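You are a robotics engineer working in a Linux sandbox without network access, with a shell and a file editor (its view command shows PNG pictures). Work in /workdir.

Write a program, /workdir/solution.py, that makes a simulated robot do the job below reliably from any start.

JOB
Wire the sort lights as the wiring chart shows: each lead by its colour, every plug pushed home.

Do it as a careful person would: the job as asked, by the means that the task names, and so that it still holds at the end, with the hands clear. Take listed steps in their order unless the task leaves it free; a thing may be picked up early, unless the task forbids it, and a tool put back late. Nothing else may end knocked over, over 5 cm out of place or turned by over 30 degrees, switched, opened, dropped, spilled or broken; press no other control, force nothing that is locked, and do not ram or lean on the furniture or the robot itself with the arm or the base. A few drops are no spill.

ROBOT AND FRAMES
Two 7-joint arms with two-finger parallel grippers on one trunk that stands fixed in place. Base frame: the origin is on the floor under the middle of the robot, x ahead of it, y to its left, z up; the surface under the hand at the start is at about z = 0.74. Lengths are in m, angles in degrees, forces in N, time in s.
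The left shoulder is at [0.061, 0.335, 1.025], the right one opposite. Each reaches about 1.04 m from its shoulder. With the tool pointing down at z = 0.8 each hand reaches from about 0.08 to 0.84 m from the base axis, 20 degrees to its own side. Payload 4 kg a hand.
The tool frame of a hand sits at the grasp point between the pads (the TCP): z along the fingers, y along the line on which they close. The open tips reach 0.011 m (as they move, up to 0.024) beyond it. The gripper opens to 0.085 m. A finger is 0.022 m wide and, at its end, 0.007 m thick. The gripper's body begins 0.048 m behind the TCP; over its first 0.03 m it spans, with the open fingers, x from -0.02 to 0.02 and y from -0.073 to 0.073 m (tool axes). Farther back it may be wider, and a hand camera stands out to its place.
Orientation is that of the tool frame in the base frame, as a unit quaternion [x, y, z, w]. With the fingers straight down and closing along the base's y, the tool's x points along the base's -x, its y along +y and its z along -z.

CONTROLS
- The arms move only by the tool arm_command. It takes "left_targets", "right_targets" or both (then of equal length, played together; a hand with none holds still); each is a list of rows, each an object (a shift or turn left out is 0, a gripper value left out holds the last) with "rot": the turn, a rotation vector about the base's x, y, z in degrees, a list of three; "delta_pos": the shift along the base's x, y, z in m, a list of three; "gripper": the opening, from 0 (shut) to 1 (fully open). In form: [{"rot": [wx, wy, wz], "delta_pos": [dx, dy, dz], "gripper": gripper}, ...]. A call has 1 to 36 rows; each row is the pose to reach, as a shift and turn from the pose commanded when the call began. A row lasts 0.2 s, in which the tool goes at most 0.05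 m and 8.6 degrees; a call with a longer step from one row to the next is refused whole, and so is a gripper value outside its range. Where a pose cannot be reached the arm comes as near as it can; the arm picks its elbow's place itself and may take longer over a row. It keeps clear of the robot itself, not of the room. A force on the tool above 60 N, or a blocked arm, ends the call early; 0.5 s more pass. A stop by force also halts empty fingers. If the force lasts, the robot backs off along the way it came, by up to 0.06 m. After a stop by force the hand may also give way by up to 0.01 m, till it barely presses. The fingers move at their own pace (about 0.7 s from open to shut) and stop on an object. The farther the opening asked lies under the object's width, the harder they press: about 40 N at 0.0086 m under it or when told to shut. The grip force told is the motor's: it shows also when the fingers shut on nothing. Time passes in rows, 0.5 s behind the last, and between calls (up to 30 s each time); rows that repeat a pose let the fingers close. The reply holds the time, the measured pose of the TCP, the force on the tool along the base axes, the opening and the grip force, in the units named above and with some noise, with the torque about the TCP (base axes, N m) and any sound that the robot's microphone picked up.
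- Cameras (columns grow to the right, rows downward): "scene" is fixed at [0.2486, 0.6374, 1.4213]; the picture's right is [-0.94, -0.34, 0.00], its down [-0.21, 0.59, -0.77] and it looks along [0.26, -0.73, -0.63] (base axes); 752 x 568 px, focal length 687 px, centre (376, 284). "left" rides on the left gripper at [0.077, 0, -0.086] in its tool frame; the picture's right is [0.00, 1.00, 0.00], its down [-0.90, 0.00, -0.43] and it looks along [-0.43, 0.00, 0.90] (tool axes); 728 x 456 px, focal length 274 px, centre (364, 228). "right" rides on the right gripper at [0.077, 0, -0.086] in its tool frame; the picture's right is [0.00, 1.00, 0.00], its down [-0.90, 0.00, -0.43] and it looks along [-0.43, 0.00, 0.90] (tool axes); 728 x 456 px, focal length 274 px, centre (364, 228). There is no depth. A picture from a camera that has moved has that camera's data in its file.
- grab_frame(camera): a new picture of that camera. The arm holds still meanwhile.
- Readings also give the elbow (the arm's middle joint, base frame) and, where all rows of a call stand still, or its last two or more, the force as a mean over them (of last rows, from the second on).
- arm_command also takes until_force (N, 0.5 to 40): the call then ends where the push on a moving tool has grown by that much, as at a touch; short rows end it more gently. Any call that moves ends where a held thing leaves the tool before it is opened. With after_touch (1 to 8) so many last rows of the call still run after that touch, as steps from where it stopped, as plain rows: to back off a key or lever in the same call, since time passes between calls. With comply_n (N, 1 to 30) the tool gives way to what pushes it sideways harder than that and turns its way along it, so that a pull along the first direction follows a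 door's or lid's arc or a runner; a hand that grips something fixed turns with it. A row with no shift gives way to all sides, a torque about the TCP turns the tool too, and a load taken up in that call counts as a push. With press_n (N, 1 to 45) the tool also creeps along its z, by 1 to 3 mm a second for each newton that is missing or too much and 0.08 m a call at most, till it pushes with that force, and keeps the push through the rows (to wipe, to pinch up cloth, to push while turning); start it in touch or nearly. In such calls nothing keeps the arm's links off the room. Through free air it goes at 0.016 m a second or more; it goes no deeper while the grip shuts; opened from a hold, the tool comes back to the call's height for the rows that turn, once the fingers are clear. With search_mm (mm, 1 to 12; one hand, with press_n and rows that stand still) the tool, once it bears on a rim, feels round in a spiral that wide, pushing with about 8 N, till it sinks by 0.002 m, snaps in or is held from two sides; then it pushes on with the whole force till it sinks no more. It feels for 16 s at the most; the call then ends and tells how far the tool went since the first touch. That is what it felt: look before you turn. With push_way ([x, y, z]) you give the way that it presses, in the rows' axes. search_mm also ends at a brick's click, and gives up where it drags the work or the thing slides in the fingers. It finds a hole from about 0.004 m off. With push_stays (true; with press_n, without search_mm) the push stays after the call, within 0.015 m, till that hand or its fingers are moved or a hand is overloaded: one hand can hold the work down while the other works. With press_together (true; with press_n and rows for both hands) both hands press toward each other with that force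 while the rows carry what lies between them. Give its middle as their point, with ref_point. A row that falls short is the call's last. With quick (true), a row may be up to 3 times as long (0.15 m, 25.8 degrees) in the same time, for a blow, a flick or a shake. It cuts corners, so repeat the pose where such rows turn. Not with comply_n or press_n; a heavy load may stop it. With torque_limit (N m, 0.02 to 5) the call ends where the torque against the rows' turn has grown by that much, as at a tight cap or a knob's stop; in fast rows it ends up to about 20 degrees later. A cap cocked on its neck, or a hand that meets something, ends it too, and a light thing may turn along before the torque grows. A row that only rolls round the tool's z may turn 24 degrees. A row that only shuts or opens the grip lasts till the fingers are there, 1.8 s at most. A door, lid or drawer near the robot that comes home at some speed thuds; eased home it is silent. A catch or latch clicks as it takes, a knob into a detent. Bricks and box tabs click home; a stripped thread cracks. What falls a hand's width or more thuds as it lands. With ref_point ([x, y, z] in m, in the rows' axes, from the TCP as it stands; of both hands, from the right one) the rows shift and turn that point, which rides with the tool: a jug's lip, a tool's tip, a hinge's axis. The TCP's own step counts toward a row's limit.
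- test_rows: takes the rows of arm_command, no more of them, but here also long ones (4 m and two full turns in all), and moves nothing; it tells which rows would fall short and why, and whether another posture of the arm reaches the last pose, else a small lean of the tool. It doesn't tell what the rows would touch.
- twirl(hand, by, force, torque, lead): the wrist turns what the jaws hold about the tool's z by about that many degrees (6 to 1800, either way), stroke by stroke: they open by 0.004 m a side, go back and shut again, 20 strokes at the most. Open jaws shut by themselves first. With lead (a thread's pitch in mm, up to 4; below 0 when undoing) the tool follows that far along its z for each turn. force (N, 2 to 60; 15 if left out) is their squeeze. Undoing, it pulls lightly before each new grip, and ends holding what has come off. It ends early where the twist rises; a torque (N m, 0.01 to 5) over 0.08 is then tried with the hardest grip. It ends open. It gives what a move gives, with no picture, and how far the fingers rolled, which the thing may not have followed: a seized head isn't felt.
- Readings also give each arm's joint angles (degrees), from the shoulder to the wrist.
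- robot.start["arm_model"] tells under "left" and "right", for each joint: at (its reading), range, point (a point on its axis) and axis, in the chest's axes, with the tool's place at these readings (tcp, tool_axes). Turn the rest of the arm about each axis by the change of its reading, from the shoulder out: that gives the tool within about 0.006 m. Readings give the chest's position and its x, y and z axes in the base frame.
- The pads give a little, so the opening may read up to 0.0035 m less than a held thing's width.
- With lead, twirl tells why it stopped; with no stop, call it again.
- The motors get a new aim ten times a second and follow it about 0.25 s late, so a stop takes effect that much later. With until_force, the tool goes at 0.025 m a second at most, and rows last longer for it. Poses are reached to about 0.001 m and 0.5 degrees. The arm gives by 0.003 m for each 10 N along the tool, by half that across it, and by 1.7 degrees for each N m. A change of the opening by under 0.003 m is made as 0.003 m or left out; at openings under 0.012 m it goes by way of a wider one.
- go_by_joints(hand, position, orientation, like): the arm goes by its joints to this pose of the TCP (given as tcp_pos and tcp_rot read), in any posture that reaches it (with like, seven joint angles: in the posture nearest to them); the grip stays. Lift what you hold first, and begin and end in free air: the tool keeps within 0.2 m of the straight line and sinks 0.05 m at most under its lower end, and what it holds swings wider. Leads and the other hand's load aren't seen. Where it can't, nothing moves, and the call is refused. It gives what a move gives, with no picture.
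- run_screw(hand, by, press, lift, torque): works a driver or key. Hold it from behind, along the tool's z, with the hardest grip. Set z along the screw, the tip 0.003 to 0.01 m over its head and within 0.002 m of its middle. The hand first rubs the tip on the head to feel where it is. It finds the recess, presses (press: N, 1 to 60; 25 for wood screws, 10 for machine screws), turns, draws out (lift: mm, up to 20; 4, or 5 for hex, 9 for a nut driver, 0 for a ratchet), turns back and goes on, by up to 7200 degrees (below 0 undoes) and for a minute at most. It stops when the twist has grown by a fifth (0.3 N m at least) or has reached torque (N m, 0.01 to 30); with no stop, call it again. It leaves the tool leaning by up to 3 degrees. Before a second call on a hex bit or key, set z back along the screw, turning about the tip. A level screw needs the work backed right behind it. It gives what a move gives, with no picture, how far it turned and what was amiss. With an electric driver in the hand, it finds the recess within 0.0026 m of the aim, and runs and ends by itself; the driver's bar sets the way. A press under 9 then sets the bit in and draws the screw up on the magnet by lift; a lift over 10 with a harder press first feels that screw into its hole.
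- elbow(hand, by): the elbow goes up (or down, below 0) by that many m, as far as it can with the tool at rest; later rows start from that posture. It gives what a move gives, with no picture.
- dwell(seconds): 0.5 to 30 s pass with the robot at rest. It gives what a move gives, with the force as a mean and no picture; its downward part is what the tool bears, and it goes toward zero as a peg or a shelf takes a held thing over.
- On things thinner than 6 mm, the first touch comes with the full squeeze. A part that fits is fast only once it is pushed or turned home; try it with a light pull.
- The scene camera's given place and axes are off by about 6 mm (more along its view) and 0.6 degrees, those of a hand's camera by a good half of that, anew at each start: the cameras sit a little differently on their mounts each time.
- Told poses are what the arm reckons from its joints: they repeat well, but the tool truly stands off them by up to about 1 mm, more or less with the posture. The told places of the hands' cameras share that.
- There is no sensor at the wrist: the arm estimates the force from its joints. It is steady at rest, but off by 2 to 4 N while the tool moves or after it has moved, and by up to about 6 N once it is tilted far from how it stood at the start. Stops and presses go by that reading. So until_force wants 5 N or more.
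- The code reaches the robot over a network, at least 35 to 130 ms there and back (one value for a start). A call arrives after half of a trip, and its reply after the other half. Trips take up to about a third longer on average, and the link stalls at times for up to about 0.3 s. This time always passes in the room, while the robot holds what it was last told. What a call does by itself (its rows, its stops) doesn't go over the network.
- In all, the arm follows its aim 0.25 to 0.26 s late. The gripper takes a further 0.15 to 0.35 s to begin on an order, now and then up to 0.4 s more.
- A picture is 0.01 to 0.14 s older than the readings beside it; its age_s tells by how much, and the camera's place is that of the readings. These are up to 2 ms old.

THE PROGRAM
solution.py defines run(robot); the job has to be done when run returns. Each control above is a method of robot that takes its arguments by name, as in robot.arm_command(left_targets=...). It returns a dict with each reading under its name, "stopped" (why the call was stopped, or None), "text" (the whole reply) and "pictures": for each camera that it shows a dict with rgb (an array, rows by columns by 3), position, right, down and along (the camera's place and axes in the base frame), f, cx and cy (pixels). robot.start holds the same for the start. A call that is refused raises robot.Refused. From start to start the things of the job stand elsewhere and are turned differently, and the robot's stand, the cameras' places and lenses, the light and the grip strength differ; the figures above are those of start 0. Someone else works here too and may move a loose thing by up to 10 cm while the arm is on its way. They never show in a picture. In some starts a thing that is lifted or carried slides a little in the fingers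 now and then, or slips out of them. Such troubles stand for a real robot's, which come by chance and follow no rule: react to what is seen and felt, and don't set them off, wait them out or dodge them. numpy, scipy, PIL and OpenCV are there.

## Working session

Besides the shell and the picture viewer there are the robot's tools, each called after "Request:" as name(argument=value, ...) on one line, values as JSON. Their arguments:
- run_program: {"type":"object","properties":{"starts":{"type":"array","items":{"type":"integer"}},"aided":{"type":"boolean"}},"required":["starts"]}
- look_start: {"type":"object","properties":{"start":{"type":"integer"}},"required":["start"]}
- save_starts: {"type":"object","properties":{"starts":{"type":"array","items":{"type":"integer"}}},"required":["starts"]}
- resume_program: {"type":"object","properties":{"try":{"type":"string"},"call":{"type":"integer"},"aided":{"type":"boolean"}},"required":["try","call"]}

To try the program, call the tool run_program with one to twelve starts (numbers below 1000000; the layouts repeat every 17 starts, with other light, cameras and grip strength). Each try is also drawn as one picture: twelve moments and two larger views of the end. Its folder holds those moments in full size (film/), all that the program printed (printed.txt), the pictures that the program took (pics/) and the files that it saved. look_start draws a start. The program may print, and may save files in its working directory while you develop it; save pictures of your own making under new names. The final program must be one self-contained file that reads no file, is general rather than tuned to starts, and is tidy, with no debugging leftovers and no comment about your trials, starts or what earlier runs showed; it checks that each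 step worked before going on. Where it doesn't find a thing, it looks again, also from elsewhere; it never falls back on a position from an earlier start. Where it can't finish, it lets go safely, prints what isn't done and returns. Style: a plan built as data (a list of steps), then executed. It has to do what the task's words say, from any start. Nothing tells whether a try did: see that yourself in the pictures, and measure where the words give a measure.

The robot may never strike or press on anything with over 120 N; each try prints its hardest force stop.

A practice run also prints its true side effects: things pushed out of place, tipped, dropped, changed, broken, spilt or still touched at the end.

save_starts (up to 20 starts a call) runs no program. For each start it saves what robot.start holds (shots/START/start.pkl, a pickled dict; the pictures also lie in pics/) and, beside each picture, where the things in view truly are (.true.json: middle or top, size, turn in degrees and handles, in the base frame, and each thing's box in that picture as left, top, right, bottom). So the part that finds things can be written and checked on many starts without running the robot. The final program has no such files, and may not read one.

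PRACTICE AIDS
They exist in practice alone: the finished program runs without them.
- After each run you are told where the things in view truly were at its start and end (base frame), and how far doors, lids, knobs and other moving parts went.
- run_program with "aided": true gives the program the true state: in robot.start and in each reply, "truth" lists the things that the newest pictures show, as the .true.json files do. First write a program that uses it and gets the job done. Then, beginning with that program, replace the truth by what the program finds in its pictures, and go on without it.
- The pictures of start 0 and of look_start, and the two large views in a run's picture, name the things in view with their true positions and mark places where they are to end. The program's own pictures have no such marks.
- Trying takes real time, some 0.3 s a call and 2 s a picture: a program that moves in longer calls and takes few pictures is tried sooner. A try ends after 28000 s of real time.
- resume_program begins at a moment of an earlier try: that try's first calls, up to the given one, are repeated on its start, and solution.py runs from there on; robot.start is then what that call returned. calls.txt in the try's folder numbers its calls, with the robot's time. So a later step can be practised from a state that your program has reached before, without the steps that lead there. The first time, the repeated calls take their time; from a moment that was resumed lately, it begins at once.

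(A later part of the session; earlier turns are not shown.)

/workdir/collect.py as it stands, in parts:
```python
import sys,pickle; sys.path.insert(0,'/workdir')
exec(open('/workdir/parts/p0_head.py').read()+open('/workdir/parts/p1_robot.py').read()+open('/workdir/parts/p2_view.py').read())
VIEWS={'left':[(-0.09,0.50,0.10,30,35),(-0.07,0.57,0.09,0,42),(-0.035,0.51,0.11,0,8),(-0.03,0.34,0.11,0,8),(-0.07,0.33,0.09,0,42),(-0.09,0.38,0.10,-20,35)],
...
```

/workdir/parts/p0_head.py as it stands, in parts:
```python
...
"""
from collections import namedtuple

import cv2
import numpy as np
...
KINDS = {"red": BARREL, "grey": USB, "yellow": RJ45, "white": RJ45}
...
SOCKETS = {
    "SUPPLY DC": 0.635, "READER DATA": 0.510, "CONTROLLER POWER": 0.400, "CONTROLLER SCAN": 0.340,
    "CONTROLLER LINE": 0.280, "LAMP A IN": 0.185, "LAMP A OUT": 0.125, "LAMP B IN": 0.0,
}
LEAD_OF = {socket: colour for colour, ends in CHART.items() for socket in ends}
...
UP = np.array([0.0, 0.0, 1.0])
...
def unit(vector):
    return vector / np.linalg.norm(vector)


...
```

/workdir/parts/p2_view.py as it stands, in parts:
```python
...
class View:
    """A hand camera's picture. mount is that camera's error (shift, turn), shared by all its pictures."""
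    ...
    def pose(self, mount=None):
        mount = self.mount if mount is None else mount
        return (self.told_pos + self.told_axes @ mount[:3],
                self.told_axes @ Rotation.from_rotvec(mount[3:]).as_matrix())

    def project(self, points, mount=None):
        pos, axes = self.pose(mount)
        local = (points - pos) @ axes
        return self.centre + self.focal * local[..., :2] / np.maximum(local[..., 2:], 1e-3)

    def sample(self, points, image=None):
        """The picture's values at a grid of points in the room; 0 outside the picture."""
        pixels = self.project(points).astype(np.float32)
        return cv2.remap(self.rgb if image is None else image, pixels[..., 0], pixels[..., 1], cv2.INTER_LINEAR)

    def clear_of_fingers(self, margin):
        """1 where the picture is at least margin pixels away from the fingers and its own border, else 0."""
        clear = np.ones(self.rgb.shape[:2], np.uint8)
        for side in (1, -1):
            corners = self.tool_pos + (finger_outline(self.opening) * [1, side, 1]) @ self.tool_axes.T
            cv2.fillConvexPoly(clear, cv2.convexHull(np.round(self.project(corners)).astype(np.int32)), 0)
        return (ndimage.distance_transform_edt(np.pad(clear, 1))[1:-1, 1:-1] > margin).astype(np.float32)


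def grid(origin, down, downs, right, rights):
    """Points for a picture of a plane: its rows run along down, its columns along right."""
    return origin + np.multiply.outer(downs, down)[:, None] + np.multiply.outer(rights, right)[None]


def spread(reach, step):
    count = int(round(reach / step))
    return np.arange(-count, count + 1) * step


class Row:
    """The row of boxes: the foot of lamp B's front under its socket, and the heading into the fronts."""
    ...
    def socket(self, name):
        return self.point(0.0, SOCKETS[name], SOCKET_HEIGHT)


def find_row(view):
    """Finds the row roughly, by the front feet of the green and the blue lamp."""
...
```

Request:
run_program(starts=[0,1,2,4,5,6,7,8], aided=true)

```text
start 0: the program ran to its end; ended at 146 s after 66 calls; force stops 0; side effects: none; picture: runs/009_start0/film.png
truly, at the start (base frame, m): red lead middle [0.487, 0.227, 0.743]; red plug middle [0.595, 0.295, 0.746], turned -94.0 degrees; red plug middle [0.585, 0.145, 0.746], turned -94.0 degrees; grey lead middle [0.495, -0.001, 0.743]; grey plug middle [0.595, 0.033, 0.745], turned -93.0 degrees; grey plug middle [0.589, -0.077, 0.745], turned -93.0 degrees; yellow lead middle [0.41, -0.114, 0.743]; yellow plug middle [0.511, -0.069, 0.747], turned -90.0 degrees; yellow plug middle [0.511, -0.159, 0.747], turned -90.0 degrees; white lead middle [0.438, -0.27, 0.743]; white plug middle [0.535, -0.212, 0.747], turned -85.0 degrees; white plug middle [0.543, -0.311, 0.747], turned -85.0 degrees
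truly, at the end (base frame, m): red lead middle [0.487, 0.227, 0.743]; red plug middle [0.595, 0.295, 0.746], turned -94.0 degrees; red plug middle [0.585, 0.145, 0.746], turned -94.0 degrees; grey lead middle [0.495, -0.001, 0.743]; grey plug middle [0.595, 0.033, 0.745], turned -93.0 degrees; grey plug middle [0.589, -0.077, 0.745], turned -93.0 degrees; yellow lead middle [0.41, -0.114, 0.743]; yellow plug middle [0.511, -0.069, 0.747], turned -90.0 degrees; yellow plug middle [0.511, -0.159, 0.747], turned -90.0 degrees; white lead middle [0.438, -0.27, 0.743]; white plug middle [0.535, -0.212, 0.747], turned -85.0 degrees; white plug middle [0.543, -0.311, 0.747], turned -85.0 degrees; wiring chart middle [0.885, -0.077, 0.873], turned -88.0 degrees
[ 0.658      -0.35409896  0.74      ] 0.0

start 1: the program ran to its end; ended at 102 s after 66 calls; force stops 0; side effects: none; picture: runs/009_start1/film.png
truly, at the start (base frame, m): red lead middle [0.439, 0.164, 0.744]; red plug middle [0.485, 0.282, 0.746], turned -56.0 degrees; red plug middle [0.566, 0.159, 0.747], turned -59.0 degrees; grey lead middle [0.501, 0.059, 0.743]; grey plug middle [0.612, 0.092, 0.745], turned -104.0 degrees; grey plug middle [0.586, -0.016, 0.745], turned -100.0 degrees; yellow lead middle [0.483, -0.072, 0.743]; yellow plug middle [0.592, -0.087, 0.747], turned -122.0 degrees; yellow plug middle [0.544, -0.163, 0.747], turned -122.0 degrees; white lead middle [0.349, -0.267, 0.735]; white plug middle [0.456, -0.234, 0.747], turned -99.0 degrees; white plug middle [0.44, -0.333, 0.747], turned -99.0 degrees
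truly, at the end (base frame, m): red lead middle [0.439, 0.164, 0.744]; red plug middle [0.485, 0.282, 0.746], turned -56.0 degrees; red plug middle [0.566, 0.159, 0.747], turned -59.0 degrees; grey lead middle [0.501, 0.059, 0.743]; grey plug middle [0.612, 0.092, 0.745], turned -104.0 degrees; grey plug middle [0.586, -0.016, 0.745], turned -100.0 degrees; yellow lead middle [0.483, -0.072, 0.743]; yellow plug middle [0.592, -0.087, 0.747], turned -122.0 degrees; yellow plug middle [0.544, -0.163, 0.747], turned -122.0 degrees; white lead middle [0.349, -0.267, 0.735]; white plug middle [0.456, -0.234, 0.747], turned -99.0 degrees; white plug middle [0.44, -0.333, 0.747], turned -99.0 degrees; wiring chart middle [0.893, -0.031, 0.873], turned -89.0 degrees
[ 0.662      -0.35411765  0.74      ] 0.24038402973499728
posture 9.1 [-59.47460493  19.17197949 -75.85342855 119.25508326  34.45123495
  46.41924281 135.63602514]

start 2: the program ran to its end; ended at 160 s after 66 calls; force stops 0; side effects: none; picture: runs/009_start2/film.png
truly, at the start (base frame, m): red lead middle [0.526, 0.277, 0.743]; red plug middle [0.634, 0.345, 0.746], turned -93.0 degrees; red plug middle [0.625, 0.196, 0.746], turned -93.0 degrees; grey lead middle [0.539, 0.08, 0.743]; grey plug middle [0.639, 0.135, 0.745], turned -90.0 degrees; grey plug middle [0.639, 0.025, 0.745], turned -90.0 degrees; yellow lead middle [0.539, -0.128, 0.743]; yellow plug middle [0.647, -0.106, 0.747], turned -103.0 degrees; yellow plug middle [0.628, -0.194, 0.747], turned -103.0 degrees; white lead middle [0.536, -0.32, 0.743]; white plug middle [0.633, -0.261, 0.747], turned -85.0 degrees; white plug middle [0.642, -0.361, 0.747], turned -85.0 degrees
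truly, at the end (base frame, m): red lead middle [0.526, 0.277, 0.743]; red plug middle [0.634, 0.345, 0.746], turned -93.0 degrees; red plug middle [0.625, 0.196, 0.746], turned -93.0 degrees; grey lead middle [0.539, 0.08, 0.743]; grey plug middle [0.639, 0.135, 0.745], turned -90.0 degrees; grey plug middle [0.639, 0.025, 0.745], turned -90.0 degrees; yellow lead middle [0.539, -0.128, 0.743]; yellow plug middle [0.647, -0.106, 0.747], turned -103.0 degrees; yellow plug middle [0.628, -0.194, 0.747], turned -103.0 degrees; white lead middle [0.536, -0.32, 0.743]; white plug middle [0.633, -0.261, 0.747], turned -85.0 degrees; white plug middle [0.642, -0.361, 0.747], turned -85.0 degrees; wiring chart middle [0.934, -0.055, 0.873], turned -88.0 degrees
[ 0.704      -0.40033784  0.74      ] 0.0
posture 9.0 [ 25.96674684  34.40392006 -22.50338064  87.15084373  54.16823777
  62.27968101  78.71221802]

start 4: the program ran to its end; ended at 123 s after 66 calls; force stops 0; side effects: none; picture: runs/009_start4/film.png
truly, at the start (base frame, m): red lead middle [0.437, 0.268, 0.743]; red plug middle [0.554, 0.318, 0.746], turned -103.0 degrees; red plug middle [0.52, 0.172, 0.746], turned -103.0 degrees; grey lead middle [0.483, -0.032, 0.743]; grey plug middle [0.535, 0.073, 0.745], turned -54.0 degrees; grey plug middle [0.593, -0.021, 0.746], turned -52.0 degrees; yellow lead middle [0.509, -0.078, 0.745]; yellow plug middle [0.622, -0.101, 0.747], turned -119.0 degrees; yellow plug middle [0.565, -0.166, 0.747], turned -122.0 degrees; white lead middle [0.435, -0.264, 0.743]; white plug middle [0.549, -0.269, 0.747], turned -119.0 degrees; white plug middle [0.5, -0.356, 0.747], turned -119.0 degrees
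truly, at the end (base frame, m): red lead middle [0.437, 0.268, 0.743]; red plug middle [0.554, 0.318, 0.746], turned -103.0 degrees; red plug middle [0.52, 0.172, 0.746], turned -103.0 degrees; grey lead middle [0.483, -0.032, 0.743]; grey plug middle [0.535, 0.073, 0.745], turned -54.0 degrees; grey plug middle [0.593, -0.021, 0.746], turned -52.0 degrees; yellow lead middle [0.509, -0.078, 0.745]; yellow plug middle [0.622, -0.101, 0.747], turned -119.0 degrees; yellow plug middle [0.565, -0.166, 0.747], turned -122.0 degrees; white lead middle [0.435, -0.264, 0.743]; white plug middle [0.549, -0.269, 0.747], turned -119.0 degrees; white plug middle [0.5, -0.356, 0.747], turned -119.0 degrees; wiring chart middle [0.881, -0.02, 0.873], turned -91.0 degrees
[ 0.658      -0.35015954  0.74      ] 0.0

start 5: the program ran to its end; ended at 117 s after 66 calls; force stops 0; side effects: none; picture: runs/009_start5/film.png
truly, at the start (base frame, m): red lead middle [0.415, 0.187, 0.738]; red plug middle [0.532, 0.235, 0.746], turned -103.0 degrees; red plug middle [0.498, 0.09, 0.746], turned -103.0 degrees; grey lead middle [0.505, -0.035, 0.743]; grey plug middle [0.612, 0.004, 0.745], turned -99.0 degrees; grey plug middle [0.596, -0.104, 0.745], turned -99.0 degrees; yellow lead middle [0.54, -0.206, 0.743]; yellow plug middle [0.646, -0.175, 0.747], turned -97.0 degrees; yellow plug middle [0.634, -0.264, 0.747], turned -97.0 degrees; white lead middle [0.499, -0.424, 0.743]; white plug middle [0.585, -0.35, 0.747], turned -76.0 degrees; white plug middle [0.609, -0.447, 0.747], turned -76.0 degrees
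truly, at the end (base frame, m): red lead middle [0.415, 0.187, 0.738]; red plug middle [0.532, 0.235, 0.746], turned -103.0 degrees; red plug middle [0.498, 0.09, 0.746], turned -103.0 degrees; grey lead middle [0.505, -0.035, 0.743]; grey plug middle [0.612, 0.004, 0.745], turned -99.0 degrees; grey plug middle [0.596, -0.104, 0.745], turned -99.0 degrees; yellow lead middle [0.54, -0.206, 0.743]; yellow plug middle [0.646, -0.175, 0.747], turned -97.0 degrees; yellow plug middle [0.634, -0.264, 0.747], turned -97.0 degrees; white lead middle [0.499, -0.424, 0.743]; white plug middle [0.585, -0.35, 0.747], turned -76.0 degrees; white plug middle [0.609, -0.447, 0.747], turned -76.0 degrees; wiring chart middle [0.94, -0.097, 0.873], turned -90.0 degrees
[ 0.706      -0.40015142  0.74      ] 0.0
posture 9.0 [ 25.80867355  34.5758957  -22.56088149  86.82767109  54.20831363
  62.31799588  78.94906413]

start 6: the program ran to its end; ended at 127 s after 66 calls; force stops 0; side effects: none; picture: runs/009_start6/film.png
truly, at the start (base frame, m): red lead middle [0.458, 0.259, 0.743]; red plug middle [0.55, 0.348, 0.746], turned -82.0 degrees; red plug middle [0.571, 0.199, 0.746], turned -82.0 degrees; grey lead middle [0.496, 0.056, 0.743]; grey plug middle [0.608, 0.08, 0.745], turned -107.0 degrees; grey plug middle [0.577, -0.025, 0.745], turned -107.0 degrees; yellow lead middle [0.498, -0.122, 0.743]; yellow plug middle [0.601, -0.081, 0.747], turned -92.0 degrees; yellow plug middle [0.598, -0.171, 0.747], turned -92.0 degrees; white lead middle [0.498, -0.377, 0.743]; white plug middle [0.594, -0.316, 0.747], turned -84.0 degrees; white plug middle [0.605, -0.416, 0.747], turned -84.0 degrees
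truly, at the end (base frame, m): red lead middle [0.458, 0.259, 0.743]; red plug middle [0.55, 0.348, 0.746], turned -82.0 degrees; red plug middle [0.571, 0.199, 0.746], turned -82.0 degrees; grey lead middle [0.496, 0.056, 0.743]; grey plug middle [0.608, 0.08, 0.745], turned -107.0 degrees; grey plug middle [0.577, -0.025, 0.745], turned -107.0 degrees; yellow lead middle [0.498, -0.122, 0.743]; yellow plug middle [0.601, -0.081, 0.747], turned -92.0 degrees; yellow plug middle [0.598, -0.171, 0.747], turned -92.0 degrees; white lead middle [0.498, -0.377, 0.743]; white plug middle [0.594, -0.316, 0.747], turned -84.0 degrees; white plug middle [0.605, -0.416, 0.747], turned -84.0 degrees; wiring chart middle [0.896, 0.083, 0.873], turned -91.0 degrees
truly, parts that move: desk lamp switch slides from 0 (shut) to 2 (open) mm: -0 at the start, -0 to -0 on the way, -0 at the end
[ 0.662      -0.34977976  0.74      ] 0.0

start 7: the program ran to its end; ended at 120 s after 66 calls; force stops 0; side effects: none; picture: runs/009_start7/film.png
truly, at the start (base frame, m): red lead middle [0.412, 0.171, 0.743]; red plug middle [0.453, 0.292, 0.746], turned -55.0 degrees; red plug middle [0.539, 0.169, 0.746], turned -55.0 degrees; grey lead middle [0.476, -0.047, 0.743]; grey plug middle [0.545, 0.044, 0.745], turned -66.0 degrees; grey plug middle [0.59, -0.057, 0.745], turned -66.0 degrees; yellow lead middle [0.464, -0.116, 0.745]; yellow plug middle [0.574, -0.116, 0.747], turned -115.0 degrees; yellow plug middle [0.538, -0.198, 0.747], turned -114.0 degrees; white lead middle [0.423, -0.286, 0.743]; white plug middle [0.535, -0.269, 0.747], turned -107.0 degrees; white plug middle [0.505, -0.364, 0.747], turned -107.0 degrees
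truly, at the end (base frame, m): red lead middle [0.412, 0.171, 0.743]; red plug middle [0.453, 0.292, 0.746], turned -55.0 degrees; red plug middle [0.539, 0.169, 0.746], turned -55.0 degrees; grey lead middle [0.476, -0.047, 0.743]; grey plug middle [0.545, 0.044, 0.745], turned -66.0 degrees; grey plug middle [0.59, -0.057, 0.745], turned -66.0 degrees; yellow lead middle [0.464, -0.116, 0.745]; yellow plug middle [0.574, -0.116, 0.747], turned -115.0 degrees; yellow plug middle [0.538, -0.198, 0.747], turned -114.0 degrees; white lead middle [0.423, -0.286, 0.743]; white plug middle [0.535, -0.269, 0.747], turned -107.0 degrees; white plug middle [0.505, -0.364, 0.747], turned -107.0 degrees; wiring chart middle [0.894, -0.026, 0.873], turned -90.0 degrees
[ 0.664      -0.35314917  0.74      ] 0.0

start 8: the program ran to its end; ended at 118 s after 66 calls; force stops 0; side effects: none; picture: runs/009_start8/film.png
truly, at the start (base frame, m): red lead middle [0.464, 0.212, 0.743]; red plug middle [0.56, 0.296, 0.746], turned -85.0 degrees; red plug middle [0.573, 0.146, 0.746], turned -85.0 degrees; grey lead middle [0.443, 0.006, 0.743]; grey plug middle [0.549, 0.048, 0.745], turned -97.0 degrees; grey plug middle [0.535, -0.061, 0.745], turned -97.0 degrees; yellow lead middle [0.465, -0.189, 0.743]; yellow plug middle [0.548, -0.116, 0.747], turned -72.0 degrees; yellow plug middle [0.575, -0.202, 0.747], turned -72.0 degrees; white lead middle [0.449, -0.297, 0.743]; white plug middle [0.562, -0.303, 0.747], turned -120.0 degrees; white plug middle [0.513, -0.39, 0.747], turned -120.0 degrees
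truly, at the end (base frame, m): red lead middle [0.464, 0.212, 0.743]; red plug middle [0.56, 0.296, 0.746], turned -85.0 degrees; red plug middle [0.573, 0.146, 0.746], turned -85.0 degrees; grey lead middle [0.443, 0.006, 0.743]; grey plug middle [0.549, 0.048, 0.745], turned -97.0 degrees; grey plug middle [0.535, -0.061, 0.745], turned -97.0 degrees; yellow lead middle [0.465, -0.189, 0.743]; yellow plug middle [0.548, -0.116, 0.747], turned -72.0 degrees; yellow plug middle [0.575, -0.202, 0.747], turned -72.0 degrees; white lead middle [0.449, -0.297, 0.743]; white plug middle [0.562, -0.303, 0.747], turned -120.0 degrees; white plug middle [0.513, -0.39, 0.747], turned -120.0 degrees; wiring chart middle [0.893, -0.007, 0.873], turned -89.0 degrees
[ 0.666      -0.35181233  0.74      ] 0.7105942330232295
```

```bash
cd /workdir; ls runs; ls -la runs/009_start*/data.pkl
```

```text
002_start0
003_start0
004_start0
005_start0
006_start0
007_start0
008_start3
009_start0
009_start1
009_start2
009_start4
009_start5
009_start6
009_start7
009_start8
-rw-r--r-- 1 agent agent 21968225 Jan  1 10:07 runs/009_start0/data.pkl
-rw-r--r-- 1 agent agent 21967937 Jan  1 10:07 runs/009_start1/data.pkl
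-rw-r--r-- 1 agent agent 21967806 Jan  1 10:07 runs/009_start2/data.pkl
-rw-r--r-- 1 agent agent 21968081 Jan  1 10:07 runs/009_start4/data.pkl
-rw-r--r-- 1 agent agent 21967369 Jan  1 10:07 runs/009_start5/data.pkl
-rw-r--r-- 1 agent agent 21968149 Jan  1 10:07 runs/009_start6/data.pkl
-rw-r--r-- 1 agent agent 21968081 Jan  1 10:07 runs/009_start7/data.pkl
-rw-r--r-- 1 agent agent 21966815 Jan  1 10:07 runs/009_start8/data.pkl
```

Request:
run_program(starts=[9,10,11,12,13,14,15,16], aided=true)

```text
start 9: the program ran to its end; ended at 123 s after 66 calls; force stops 0; side effects: none; picture: runs/010_start9/film.png
truly, at the start (base frame, m): red lead middle [0.384, 0.241, 0.742]; red plug middle [0.472, 0.333, 0.746], turned -79.0 degrees; red plug middle [0.499, 0.187, 0.746], turned -79.0 degrees; grey lead middle [0.452, 0.096, 0.743]; grey plug middle [0.554, 0.149, 0.745], turned -92.0 degrees; grey plug middle [0.551, 0.039, 0.745], turned -92.0 degrees; yellow lead middle [0.508, -0.046, 0.743]; yellow plug middle [0.617, -0.061, 0.747], turned -122.0 degrees; yellow plug middle [0.569, -0.138, 0.747], turned -122.0 degrees; white lead middle [0.48, -0.411, 0.743]; white plug middle [0.536, -0.313, 0.747], turned -56.0 degrees; white plug middle [0.592, -0.396, 0.747], turned -56.0 degrees
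truly, at the end (base frame, m): red lead middle [0.384, 0.241, 0.742]; red plug middle [0.472, 0.333, 0.746], turned -79.0 degrees; red plug middle [0.499, 0.187, 0.746], turned -79.0 degrees; grey lead middle [0.452, 0.096, 0.743]; grey plug middle [0.554, 0.149, 0.745], turned -92.0 degrees; grey plug middle [0.551, 0.039, 0.745], turned -92.0 degrees; yellow lead middle [0.508, -0.046, 0.743]; yellow plug middle [0.617, -0.061, 0.747], turned -122.0 degrees; yellow plug middle [0.569, -0.138, 0.747], turned -122.0 degrees; white lead middle [0.48, -0.411, 0.743]; white plug middle [0.536, -0.313, 0.747], turned -56.0 degrees; white plug middle [0.592, -0.396, 0.747], turned -56.0 degrees; wiring chart middle [0.88, -0.052, 0.873], turned -90.0 degrees
truly, parts that move: spray bottle trigger turns from 0 (shut) to 20 (open) degrees: -0 at the start, -0 to -0 on the way, -0 at the end
[ 0.656      -0.35532481  0.74      ] 0.0

start 10: the program ran to its end; ended at 99 s after 66 calls; force stops 0; side effects: none; picture: runs/010_start10/film.png
truly, at the start (base frame, m): red lead middle [0.415, 0.187, 0.743]; red plug middle [0.459, 0.307, 0.746], turned -56.0 degrees; red plug middle [0.544, 0.183, 0.746], turned -56.0 degrees; grey lead middle [0.475, 0.074, 0.743]; grey plug middle [0.589, 0.091, 0.745], turned -111.0 degrees; grey plug middle [0.55, -0.012, 0.745], turned -111.0 degrees; yellow lead middle [0.509, -0.114, 0.743]; yellow plug middle [0.619, -0.109, 0.747], turned -112.0 degrees; yellow plug middle [0.586, -0.192, 0.747], turned -112.0 degrees; white lead middle [0.463, -0.314, 0.743]; white plug middle [0.576, -0.302, 0.747], turned -110.0 degrees; white plug middle [0.541, -0.396, 0.747], turned -110.0 degrees; wiring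 chart middle [0.884, 0.026, 0.873], turned -91.0 degrees
truly, at the end (base frame, m): red lead middle [0.415, 0.187, 0.743]; red plug middle [0.459, 0.307, 0.746], turned -56.0 degrees; grey lead middle [0.475, 0.074, 0.743]; grey plug middle [0.589, 0.091, 0.745], turned -111.0 degrees; grey plug middle [0.55, -0.012, 0.745], turned -111.0 degrees; yellow lead middle [0.509, -0.114, 0.743]; yellow plug middle [0.619, -0.109, 0.747], turned -112.0 degrees; yellow plug middle [0.586, -0.192, 0.747], turned -112.0 degrees; white lead middle [0.463, -0.314, 0.743]; white plug middle [0.576, -0.302, 0.747], turned -110.0 degrees; white plug middle [0.541, -0.396, 0.747], turned -110.0 degrees; wiring chart middle [0.884, 0.026, 0.873], turned -91.0 degrees
[ 0.65       -0.34992982  0.74      ] 0.0

start 11: the program ran to its end; ended at 126 s after 66 calls; force stops 0; side effects: none; picture: runs/010_start11/film.png
truly, at the start (base frame, m): red lead middle [0.455, 0.189, 0.743]; red plug middle [0.505, 0.306, 0.746], turned -59.0 degrees; red plug middle [0.582, 0.177, 0.746], turned -59.0 degrees; grey lead middle [0.49, -0.043, 0.743]; grey plug middle [0.581, 0.026, 0.745], turned -82.0 degrees; grey plug middle [0.597, -0.083, 0.745], turned -82.0 degrees; yellow lead middle [0.408, -0.126, 0.743]; yellow plug middle [0.496, -0.058, 0.747], turned -76.0 degrees; yellow plug middle [0.517, -0.145, 0.747], turned -76.0 degrees; white lead middle [0.45, -0.369, 0.743]; white plug middle [0.51, -0.273, 0.747], turned -58.0 degrees; white plug middle [0.563, -0.358, 0.747], turned -58.0 degrees
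truly, at the end (base frame, m): red lead middle [0.455, 0.189, 0.743]; red plug middle [0.582, 0.177, 0.746], turned -59.0 degrees; grey lead middle [0.49, -0.043, 0.743]; grey plug middle [0.581, 0.026, 0.745], turned -82.0 degrees; grey plug middle [0.597, -0.083, 0.745], turned -82.0 degrees; yellow lead middle [0.408, -0.126, 0.743]; yellow plug middle [0.496, -0.058, 0.747], turned -76.0 degrees; yellow plug middle [0.517, -0.145, 0.747], turned -76.0 degrees; white lead middle [0.45, -0.369, 0.743]; white plug middle [0.51, -0.273, 0.747], turned -58.0 degrees; white plug middle [0.563, -0.358, 0.747], turned -58.0 degrees; wiring chart middle [0.886, -0.089, 0.873], turned -92.0 degrees
[ 0.66      -0.3450914  0.74     ] 0.0

start 12: the program ran to its end; ended at 151 s after 66 calls; force stops 0; side effects: none; picture: runs/010_start12/film.png
truly, at the start (base frame, m): red lead middle [0.407, 0.226, 0.743]; red plug middle [0.523, 0.28, 0.746], turned -101.0 degrees; red plug middle [0.495, 0.133, 0.746], turned -101.0 degrees; grey lead middle [0.453, 0.076, 0.743]; grey plug middle [0.567, 0.061, 0.745], turned -126.0 degrees; grey plug middle [0.501, -0.028, 0.746], turned -126.0 degrees; yellow lead middle [0.482, -0.048, 0.743]; yellow plug middle [0.591, -0.061, 0.747], turned -121.0 degrees; yellow plug middle [0.544, -0.138, 0.747], turned -121.0 degrees; white lead middle [0.451, -0.288, 0.743]; white plug middle [0.55, -0.234, 0.747], turned -88.0 degrees; white plug middle [0.554, -0.334, 0.747], turned -87.0 degrees
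truly, at the end (base frame, m): red lead middle [0.407, 0.226, 0.743]; red plug middle [0.523, 0.28, 0.746], turned -101.0 degrees; red plug middle [0.495, 0.133, 0.746], turned -101.0 degrees; grey lead middle [0.453, 0.076, 0.743]; grey plug middle [0.567, 0.061, 0.745], turned -126.0 degrees; grey plug middle [0.501, -0.028, 0.746], turned -126.0 degrees; yellow lead middle [0.482, -0.048, 0.743]; yellow plug middle [0.591, -0.061, 0.747], turned -121.0 degrees; yellow plug middle [0.544, -0.138, 0.747], turned -121.0 degrees; white lead middle [0.451, -0.288, 0.743]; white plug middle [0.55, -0.234, 0.747], turned -88.0 degrees; white plug middle [0.554, -0.334, 0.747], turned -87.0 degrees; wiring chart middle [0.886, -0.055, 0.873], turned -93.0 degrees
[ 0.662      -0.35109036  0.74      ] 0.0

start 13: the program ran to its end; ended at 179 s after 63 calls; force stops 0; side effects: none; picture: runs/010_start13/film.png
truly, at the start (base frame, m): red lead middle [0.545, 0.204, 0.743]; red plug middle [0.658, 0.262, 0.746], turned -98.0 degrees; red plug middle [0.636, 0.114, 0.746], turned -98.0 degrees; grey lead middle [0.534, -0.08, 0.743]; grey plug middle [0.587, -0.045, 0.745], turned -58.0 degrees; grey plug middle [0.644, -0.138, 0.745], turned -58.0 degrees; yellow lead middle [0.459, -0.199, 0.743]; yellow plug middle [0.514, -0.103, 0.747], turned -54.0 degrees; yellow plug middle [0.567, -0.176, 0.747], turned -54.0 degrees; white lead middle [0.486, -0.362, 0.743]; white plug middle [0.598, -0.344, 0.747], turned -107.0 degrees; white plug middle [0.569, -0.44, 0.747], turned -107.0 degrees
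truly, at the end (base frame, m): red lead middle [0.545, 0.204, 0.743]; red plug middle [0.658, 0.262, 0.746], turned -98.0 degrees; red plug middle [0.636, 0.114, 0.746], turned -98.0 degrees; grey lead middle [0.534, -0.08, 0.743]; grey plug middle [0.587, -0.045, 0.745], turned -58.0 degrees; grey plug middle [0.644, -0.138, 0.745], turned -58.0 degrees; yellow lead middle [0.459, -0.199, 0.743]; yellow plug middle [0.514, -0.103, 0.747], turned -54.0 degrees; yellow plug middle [0.567, -0.176, 0.747], turned -54.0 degrees; white lead middle [0.486, -0.362, 0.743]; white plug middle [0.598, -0.344, 0.747], turned -107.0 degrees; white plug middle [0.569, -0.44, 0.747], turned -107.0 degrees; wiring chart middle [0.937, -0.059, 0.873], turned -93.0 degrees
truly, parts that move: desk lamp switch slides from 0 (shut) to 2 (open) mm: -0 at the start, -0 to -0 on the way, -0 at the end
[ 0.702      -0.40062799  0.74      ] -1.4759255006628393
posture 9.0 [ 26.08545027  34.23704528 -22.50452913  87.4837226   54.16871305
  62.23154654  78.44485762]
posture -inf None
FAILED 'NoneType' object has no attribute 'tolist'

start 14: the program ran to its end; ended at 117 s after 66 calls; force stops 0; side effects: none; picture: runs/010_start14/film.png
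truly, at the start (base frame, m): red lead middle [0.469, 0.325, 0.743]; red plug middle [0.57, 0.402, 0.746], turned -88.0 degrees; red plug middle [0.575, 0.253, 0.746], turned -88.0 degrees; grey lead middle [0.547, 0.189, 0.743]; grey plug middle [0.654, 0.231, 0.745], turned -97.0 degrees; grey plug middle [0.64, 0.121, 0.745], turned -97.0 degrees; yellow lead middle [0.516, -0.044, 0.743]; yellow plug middle [0.625, -0.064, 0.747], turned -125.0 degrees; yellow plug middle [0.573, -0.139, 0.747], turned -125.0 degrees; white lead middle [0.545, -0.255, 0.743]; white plug middle [0.658, -0.244, 0.747], turned -111.0 degrees; white plug middle [0.623, -0.338, 0.747], turned -111.0 degrees
truly, at the end (base frame, m): red lead middle [0.469, 0.325, 0.743]; red plug middle [0.57, 0.402, 0.746], turned -88.0 degrees; red plug middle [0.575, 0.253, 0.746], turned -88.0 degrees; grey lead middle [0.547, 0.189, 0.743]; grey plug middle [0.654, 0.231, 0.745], turned -97.0 degrees; grey plug middle [0.64, 0.121, 0.745], turned -97.0 degrees; yellow lead middle [0.516, -0.044, 0.743]; yellow plug middle [0.625, -0.064, 0.747], turned -125.0 degrees; yellow plug middle [0.573, -0.139, 0.747], turned -125.0 degrees; white lead middle [0.545, -0.255, 0.743]; white plug middle [0.658, -0.244, 0.747], turned -111.0 degrees; white plug middle [0.623, -0.338, 0.747], turned -111.0 degrees; wiring chart middle [0.931, 0.087, 0.873], turned -86.0 degrees
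truly, parts that move: spray bottle trigger turns from 0 (shut) to 20 (open) degrees: -0 at the start, -0 to -0 on the way, -0 at the end; desk lamp switch slides from 0 (shut) to 2 (open) mm: -0 at the start, -0 to -0 on the way, -0 at the end
[ 0.706      -0.29853333  0.74      ] 0.0

start 15: the program ran to its end; ended at 114 s after 66 calls; force stops 0; side effects: none; picture: runs/010_start15/film.png
truly, at the start (base frame, m): red lead middle [0.551, 0.1, 0.743]; red plug middle [0.657, 0.173, 0.746], turned -91.0 degrees; red plug middle [0.652, 0.024, 0.746], turned -92.0 degrees; grey lead middle [0.557, 0.04, 0.744]; grey plug middle [0.668, 0.063, 0.745], turned -107.0 degrees; grey plug middle [0.636, -0.042, 0.745], turned -108.0 degrees; yellow lead middle [0.537, -0.204, 0.743]; yellow plug middle [0.635, -0.155, 0.747], turned -88.0 degrees; yellow plug middle [0.639, -0.245, 0.747], turned -88.0 degrees; white lead middle [0.553, -0.378, 0.743]; white plug middle [0.626, -0.292, 0.747], turned -67.0 degrees; white plug middle [0.666, -0.384, 0.747], turned -67.0 degrees
truly, at the end (base frame, m): red lead middle [0.551, 0.1, 0.743]; red plug middle [0.657, 0.173, 0.746], turned -91.0 degrees; red plug middle [0.652, 0.024, 0.746], turned -92.0 degrees; grey lead middle [0.557, 0.04, 0.744]; grey plug middle [0.668, 0.063, 0.745], turned -107.0 degrees; grey plug middle [0.636, -0.042, 0.745], turned -108.0 degrees; yellow lead middle [0.537, -0.204, 0.743]; yellow plug middle [0.635, -0.155, 0.747], turned -88.0 degrees; yellow plug middle [0.639, -0.245, 0.747], turned -88.0 degrees; white lead middle [0.553, -0.378, 0.743]; white plug middle [0.626, -0.292, 0.747], turned -67.0 degrees; white plug middle [0.666, -0.384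, 0.747], turned -67.0 degrees; wiring chart middle [0.935, -0.059, 0.873], turned -87.0 degrees
[ 0.702      -0.39245185  0.74      ] -0.741536418035281
posture 8.6 [ 24.9284427   33.68930635 -22.96287618  88.57105423  54.518929
  61.63971303  78.4880001 ]

start 16: the program ran to its end; ended at 139 s after 66 calls; force stops 0; side effects: none; picture: runs/010_start16/film.png
truly, at the start (base frame, m): red lead middle [0.436, 0.426, 0.743]; red plug middle [0.564, 0.43, 0.746], turned -124.0 degrees; red plug middle [0.48, 0.306, 0.746], turned -124.0 degrees; grey lead middle [0.401, 0.068, 0.743]; grey plug middle [0.497, 0.129, 0.745], turned -86.0 degrees; grey plug middle [0.504, 0.019, 0.745], turned -86.0 degrees; yellow lead middle [0.428, -0.11, 0.743]; yellow plug middle [0.526, -0.061, 0.747], turned -88.0 degrees; yellow plug middle [0.53, -0.151, 0.747], turned -87.0 degrees; white lead middle [0.308, -0.27, 0.738]; white plug middle [0.374, -0.179, 0.747], turned -62.0 degrees; white plug middle [0.421, -0.267, 0.747], turned -62.0 degrees
truly, at the end (base frame, m): red lead middle [0.436, 0.426, 0.743]; red plug middle [0.564, 0.43, 0.746], turned -124.0 degrees; red plug middle [0.48, 0.306, 0.746], turned -124.0 degrees; grey lead middle [0.401, 0.068, 0.743]; grey plug middle [0.497, 0.129, 0.745], turned -86.0 degrees; grey plug middle [0.504, 0.019, 0.745], turned -86.0 degrees; yellow lead middle [0.428, -0.11, 0.743]; yellow plug middle [0.526, -0.061, 0.747], turned -88.0 degrees; yellow plug middle [0.53, -0.151, 0.747], turned -87.0 degrees; white lead middle [0.308, -0.27, 0.738]; white plug middle [0.374, -0.179, 0.747], turned -62.0 degrees; white plug middle [0.421, -0.267, 0.747], turned -62.0 degrees; wiring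 chart middle [0.843, 0.012, 0.873], turned -92.0 degrees
[ 0.612      -0.29394792  0.74      ] 0.7171695597982932
posture 8.5 [ 21.55520206  23.05521872 -28.02885355 107.50072915  55.80222686
  58.00567297  69.23043279]
posture 3.5 [-48.66142964  17.84135364 -87.52006613 123.89928616  29.69021382
  43.59782745 151.95659178]
posture 7.3 [  73.56029127    8.27797834   78.23390457  123.77790238  -23.30566009
   43.8389507  -132.9218357 ]
posture 5.8 [ 11.5908651   19.64214248 -31.51221473 113.25769644  57.91271889
  53.34667667  71.4609752 ]
```

```bash
cd /workdir; cat > dl.py <<'E'
import glob,pickle,sys,time
from PIL import Image, ImageDraw
for _f in sorted(glob.glob('/workdir/parts/p*.py')): exec(compile(open(_f).read(),_f,'exec'))
np.set_printoptions(suppress=True,linewidth=200,precision=4)
def folder(s): return [f for f in sorted(glob.glob(f'/workdir/runs/0[01][089]_start{s}')) if glob.glob(f+'/data.pkl')][0]
def load(s):
    data=pickle.load(open(folder(s)+'/data.pkl','rb')); mounts={'left':np.zeros(6),'right':np.zeros(6)}
    for d in data: d['view']=View(d['pic'],mounts[d['side']],d['pos'],d['axes'],d['w'])
    return data,mounts
def gam(im,g=1.5): return (255*(np.clip(im,0,255)/255.)**(1/g)).astype(np.uint8)
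def sheet(ims,cols,out='/workdir/v/a.png',labels=None):
    H=max(i.shape[0] for i in ims)+2;W=max(i.shape[1] for i in ims)+2
    m=np.zeros((H*((len(ims)+cols-1)//cols),W*cols,3),np.uint8)
    for k,i in enumerate(ims):
        if i.ndim==2: i=np.dstack([i]*3)
        m[k//cols*H:k//cols*H+i.shape[0],k%cols*W:k%cols*W+i.shape[1]]=i
    m=Image.fromarray(m)
    if labels:
        dr=ImageDraw.Draw(m)
        for k,l in enumerate(labels): dr.text((k%cols*W+2,k//cols*H+1),str(l),fill=(0,255,255))
    m.save(out)
E
cat > parts/p3_sockets.py <<'E'


# ---------------------------------------------------------------------------------------------------
# Finding the sockets, and with them the error of a hand camera's mount
# ---------------------------------------------------------------------------------------------------

FACE_STEP = 0.00025
RIM = 0.0009
MOUNT_SPREAD = np.r_[0.004, 0.004, 0.008, np.radians([0.5, 0.5, 0.5])]


def socket_patterns(kind, blur):
    """A socket's opening and rim as seen from the front."""
    across, down = np.meshgrid(*(spread(size / 2 + 0.0035, FACE_STEP) for size in kind.hole))
    if kind.is_round:
        outside = np.hypot(across, down) - kind.hole[0] / 2
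    else:
        outside = np.maximum(np.abs(across) - kind.hole[0] / 2, np.abs(down) - kind.hole[1] / 2)
    opening, with_rim = (np.clip(0.5 - (outside - grown) / FACE_STEP, 0, 1) for grown in (0.0, RIM))
    patterns = [ndimage.gaussian_filter(pattern, blur / FACE_STEP) for pattern in (opening, with_rim - opening)]
    return np.array([pattern - pattern.mean() for pattern in patterns], np.float32)


def socket_likeness(view, row, name, place, reach):
    """How much the box front looks like that socket (0 to 1) at shifts down and to the right of a place."""
    kind = KINDS[LEAD_OF[name]]
    line = view.pose()[0] - place
    pixel = np.linalg.norm(line) / view.focal
    slant = np.abs(unit(line) @ row.ahead) / np.hypot(unit(line) @ row.ahead, unit(line) @ np.array([row.left, UP]).T)
    if pixel > 0.0011 or slant.min() < 0.33:
        return None
    patterns = socket_patterns(kind, 0.8 * pixel / slant)
    width, height = (reach + size / 2 + 0.0035 for size in kind.hole)
    points = grid(place, -UP, spread(height, FACE_STEP), -row.left, spread(width, FACE_STEP))
    patch = view.sample(points).mean(axis=-1)
    seen = view.sample(points, view.clear)
    window = np.ones(patterns.shape[1:], np.float32)
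    total, squares, cover, *overlaps = (cv2.matchTemplate(image, pattern, cv2.TM_CCORR) for image, pattern in (
        (patch - patch.mean(), window), ((patch - patch.mean()) ** 2, window), (seen, window),
        (patch, patterns[0]), (patch, patterns[1])))
    flat = patterns.reshape(2, -1)
    opening, rim = np.tensordot(np.linalg.inv(flat @ flat.T), overlaps, 1)
    share = (opening * overlaps[0] + rim * overlaps[1]) / (squares - total ** 2 / window.size + window.size)
    return share * (rim > opening + 4) * (opening < 0.4 * rim.clip(min=0) + 2) * (cover > 0.999 * window.size)


def peak(scores, step):
    """The highest score, and its place (rows, columns) measured from the middle; None at the border."""
    at = np.array(np.unravel_index(scores.argmax(), scores.shape))
    if at.min() == 0 or (at + 1 == scores.shape).any():
        return 0.0, None
    lines = scores[at[0] - 1:at[0] + 2, at[1]], scores[at[0], at[1] - 1:at[1] + 2]
    fine = [0.5 * (before - after) / min(before - 2 * top + after, -1e-9) for before, top, after in lines]
    return scores.max(), (at + fine - (np.array(scores.shape) - 1) / 2) * step


def sight_sockets(view, row, places, reach, together=False):
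    """The pixels at which the view shows sockets, looked for near their places, singly or as one pattern."""
    maps = {name: socket_likeness(view, row, name, place, reach) for name, place in places.items()}
    maps = {name: scores for name, scores in maps.items() if scores is not None}
    if together and maps:
        size = min(min(scores.shape) for scores in maps.values())
        pattern = sum(ndimage.maximum_filter(scores[:size, :size], 17) ** 2 for scores in maps.values())
        shift = peak(ndimage.gaussian_filter(pattern, 4), FACE_STEP)[1]
        if shift is None:
            return {}
        moved = {name: places[name] - shift[0] * UP - shift[1] * row.left for name in maps}
        return sight_sockets(view, row, moved, 0.005)
    pixels = {}
    for name, scores in maps.items():
        score, shift = peak(scores, FACE_STEP)
        if score > 0.5:
            pixels[name] = view.project(places[name] - shift[0] * UP - shift[1] * row.left)
    return pixels


def adjust(sightings, row):
    """Fits the camera's mount and the sockets' places to the sightings (view, socket, pixel)."""
    names = list(SOCKETS)

    def unpack(values):
        fitted = Row(row.foot + values[6:9], row.yaw + values[9])
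        return values[:6], fitted, {name: fitted.socket(name) + own
                                    for name, own in zip(names, values[10:].reshape(-1, 3))}

    def misses(values):
        mount, _, places = unpack(values)
        pixels = np.array([view.project(places[name], mount) - pixel for view, name, pixel in sightings]) / 0.4
        softened = pixels / (1 + (pixels ** 2).sum(axis=1, keepdims=True) / 9) ** 0.4
        return np.r_[softened.ravel(), values / spreads]

    spreads = np.r_[MOUNT_SPREAD, 0.02, 0.02, 0.002, 2.0, np.tile([0.002, 0.002, 0.0005], len(names))]
    return unpack(least_squares(misses, np.zeros(len(spreads)), x_scale=spreads).x)
E
python - <<'E'
s=open('/workdir/parts/p2_view.py').read()
s=s.replace("""    def clear_of_fingers(self, margin):
        \"\"\"1 where the picture is at least margin pixels away from the fingers and its own border, else 0.\"\"\"
""","""    @cached_property
    def clear(self):
        \"\"\"1 where the picture is well away from the fingers and its own border, else 0.\"\"\"
""").replace("> margin).astype","> 5).astype")
open('/workdir/parts/p2_view.py','w').write(s)
s=open('/workdir/parts/p0_head.py').read()
s=s.replace("from collections import namedtuple\n","from collections import namedtuple\nfrom functools import cached_property\n")
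open('/workdir/parts/p0_head.py','w').write(s)
E
cat > t4.py <<'E'
from dl import *
res={}
for s in map(int,sys.argv[1:]):
    data,mounts=load(s); row0=find_row(data[0]['view']); row0=Row(row0.foot,0)
    out={}
    for side in ('right','left'):
        t=time.time()
        views=[d['view'] for d in data if d['side']==side and d['tag']=='socket']
        row=row0; places={n:row.socket(n) for n in SOCKETS}
        S=[]
        for k in (4,1,0,5,2,3):
            v=views[k]
            S+=[(v,n,p) for n,p in sight_sockets(v,row,places,0.02 if len(S)<6 else 0.008,True).items()]
            if S: m,row,places=adjust(S,row0); mounts[side][:]=m
        n1=len(S)
        S=[(v,n,p) for v in views for n,p in sight_sockets(v,row,places,0.002).items()]
        m,row,places=adjust(S,row0); mounts[side][:]=m
        r=np.array([np.linalg.norm(v.project(places[n])-p) for v,n,p in S])
        print(s,side,n1,len(S),[sum(n==k for _,n,_ in S) for k in SOCKETS],'rms %.2f max %.2f'%(np.sqrt((r**2).mean()),r.max()),(m[:3]*1e3).round(1),np.degrees(m[3:]).round(2),row.foot,round(row.yaw,2),'%.1fs'%(time.time()-t))
        out[side]=(m.copy(),row.foot,row.yaw,places)
    print('   diff',[((out['left'][3][n]-out['right'][3][n])*1e3).round(1).tolist() for n in list(SOCKETS)[2:5]])
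    pickle.dump(out,open(f'/workdir/v/cal{s}.pkl','wb'))
E
python t4.py 0 1 2 3 4 5
```

```text
0 right 25 28 [0, 1, 2, 4, 6, 6, 6, 3] rms 1.03 max 4.85 [ 3.2  2.8 -2.1] [ 0.19  0.18 -0.23] [ 0.6502 -0.3442  0.7405] 0.19 1.5s
0 left 22 26 [3, 6, 6, 4, 3, 2, 2, 0] rms 0.27 max 0.51 [-1.  -2.  12.2] [ 0.27 -0.1  -0.11] [ 0.6487 -0.3457  0.7386] -0.08 1.0s
   diff [[0.4, -1.7, -1.9], [0.2, -1.7, -2.0], [-0.2, -1.7, -2.1]]
1 right 23 27 [0, 1, 2, 4, 5, 6, 6, 3] rms 0.28 max 0.53 [ 2.  -2.   0.3] [0.07 0.22 0.2 ] [ 0.6507 -0.3457  0.7404] -0.02 1.1s
1 left 28 28 [2, 6, 6, 6, 4, 2, 2, 0] rms 0.36 max 0.73 [ -1.8   1.5 -11. ] [ 0.25 -0.22  0.48] [ 0.6501 -0.3444  0.7404] -0.05 1.2s
   diff [[-0.4, 1.2, 0.0], [-0.4, 1.2, 0.0], [-0.5, 1.0, 0.1]]
2 right 24 27 [0, 1, 2, 4, 5, 6, 6, 3] rms 0.18 max 0.40 [-3.6  2.4  2.6] [0.06 0.21 0.04] [ 0.6993 -0.3963  0.7407] -0.02 1.1s
2 left 28 28 [3, 6, 6, 5, 4, 2, 2, 0] rms 0.32 max 0.63 [ 0.1 -1.9 -1.7] [ 0.11 -0.38  0.12] [ 0.7001 -0.3956  0.7401] -0.0 1.1s
   diff [[0.6, 0.4, -0.7], [0.5, 0.6, -0.7], [0.9, 0.7, -0.9]]
3 right 27 27 [0, 2, 2, 4, 6, 5, 6, 2] rms 0.28 max 0.55 [ 0.4  1.7 -6.4] [-0.04  0.06  0.14] [ 0.6993 -0.2455  0.7407] 0.01 1.1s
3 left 25 27 [3, 6, 6, 5, 3, 2, 2, 0] rms 0.45 max 0.86 [-1.9  0.1  0.1] [-0.09 -0.04 -0.34] [ 0.698  -0.2462  0.7409] -0.18 1.1s
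   diff [[0.1, -0.6, 0.2], [-0.1, -0.5, -0.0], [-0.4, -0.5, 0.0]]
4 right 26 28 [0, 1, 2, 4, 6, 6, 6, 3] rms 0.28 max 0.56 [-0.2 -1.7 -3.4] [-0.24  0.18  0.33] [ 0.649  -0.3455  0.7404] 0.03 1.2s
4 left 25 28 [3, 6, 6, 5, 4, 2, 2, 0] rms 0.39 max 1.78 [-1.3  3.3 -1.8] [0.08 0.51 0.33] [ 0.6505 -0.3456  0.7399] 0.02 1.5s
   diff [[1.4, 0.1, -0.4], [1.2, 0.0, -0.3], [1.5, -0.1, -0.6]]
5 right 23 27 [0, 1, 2, 4, 5, 6, 6, 3] rms 0.33 max 0.55 [-0.3  1.2  4.3] [-0.11  0.05 -0.03] [ 0.6987 -0.395   0.7407] 0.03 1.1s
5 left 26 28 [3, 6, 6, 5, 4, 2, 2, 0] rms 0.71 max 2.32 [-0.5 -1.2 -0.6] [-0.07  0.24  0.07] [ 0.6991 -0.396   0.7383] 0.02 1.5s
   diff [[0.5, -1.0, -2.5], [0.1, -0.8, -2.2], [0.9, -0.7, -2.9]]
```

```bash
cd /workdir; cat > t5.py <<'E'
from dl import *
ims=[];lab=[]
for s,side in ((0,'right'),(5,'left')):
    data,mounts=load(s); cal=pickle.load(open(f'v/cal{s}.pkl','rb'))[side]; mounts[side][:]=cal[0]; row=Row(cal[1],cal[2]); places=cal[3]
    views=[d['view'] for d in data if d['side']==side and d['tag']=='socket']
    for k,v in enumerate(views):
        px=sight_sockets(v,row,places,0.002)
        for n,p in px.items():
            P=grid(places[n],-UP,spread(0.009,0.00016),-row.left,spread(0.011,0.00016))
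            im=v.sample(P); im=(im*(230/im.max())).astype(np.uint8); im[im.shape[0]//2,im.shape[1]//2-3:im.shape[1]//2+4]=(255,0,0)
            sc=socket_likeness(v,row,n,places[n],0.002).max()
            ims.append(im); lab.append(f"{k} {n.split()[-1]} {sc:.2f} {(p-v.project(places[n])).round(1)}")
sheet(ims,10,labels=lab)
E
python t5.py
```

```text
(no output)
```

View /workdir/v/a.png

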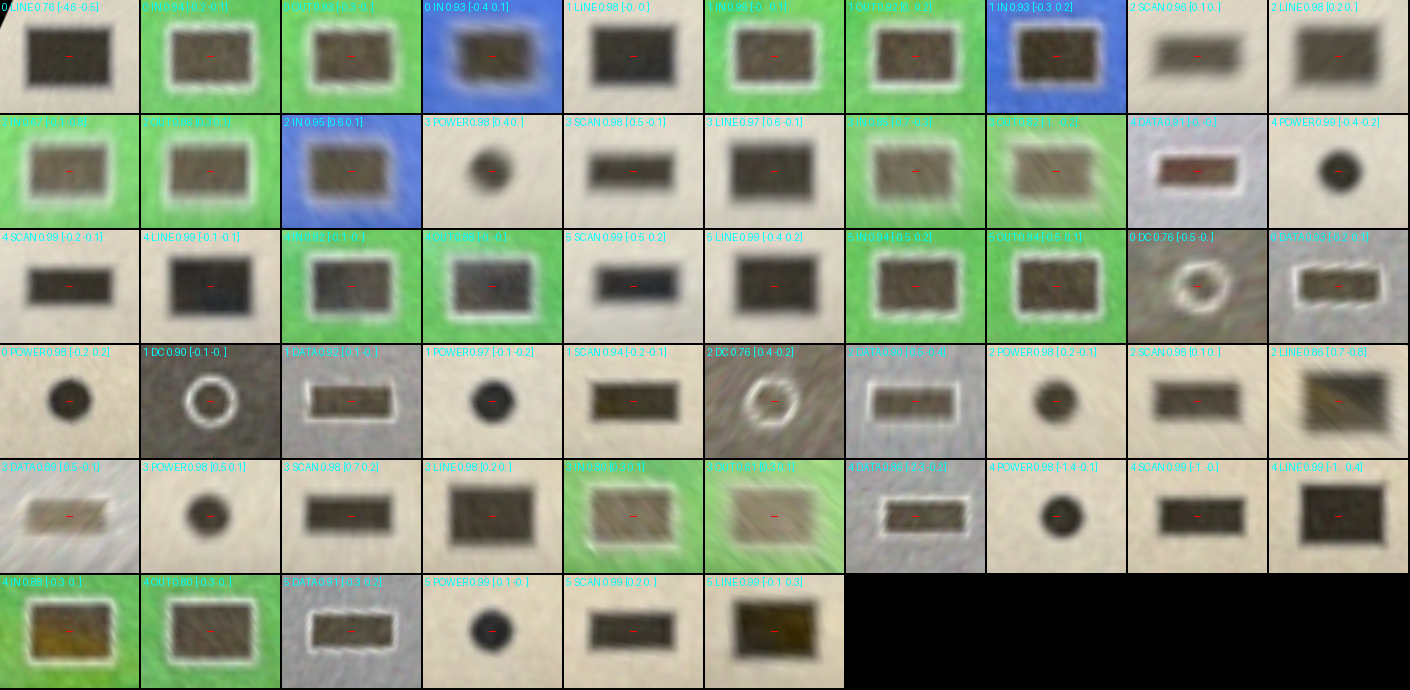

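```bash
cd /workdir; python - <<'E'
s=open('/workdir/parts/p3_sockets.py').read()
s=s.replace("""    fine = [0.5""","""    if np.min(lines) <= 0:
        return 0.0, None
    fine = [0.5""")
s=s.replace("measured from the middle; None at the border.","measured from the middle; None if it is cut off.")
s=s.replace("0.02, 0.02, 0.002, 2.0, np.tile([0.002, 0.002, 0.0005], len(names))","0.02, 0.02, 0.0005, 2.0, np.tile([0.001, 0.001, 0.0003], len(names))")
open('/workdir/parts/p3_sockets.py','w').write(s)
E
python t4.py $(seq 0 16) | grep -v diff | awk '{print $1,$2,$4,$13,$14,$15,$16, $(NF-5),$(NF-4),$(NF-3),$(NF-2),$(NF-1)}' | column -t
cat > t6.py <<'E'
from dl import *
ims=[];lab=[]
for s in map(int,sys.argv[1:]):
    data,mounts=load(s)
    for d in data:
        if d['tag']=='hover':
            im=d['view'].rgb[::-1,::-1][130:340,274:454]; ims.append(gam(im,1.3)); lab.append(s)
sheet(ims,8,labels=lab)
E
python t6.py 0 1 4 7 12 15
```

```text
bash: column: command not found
```

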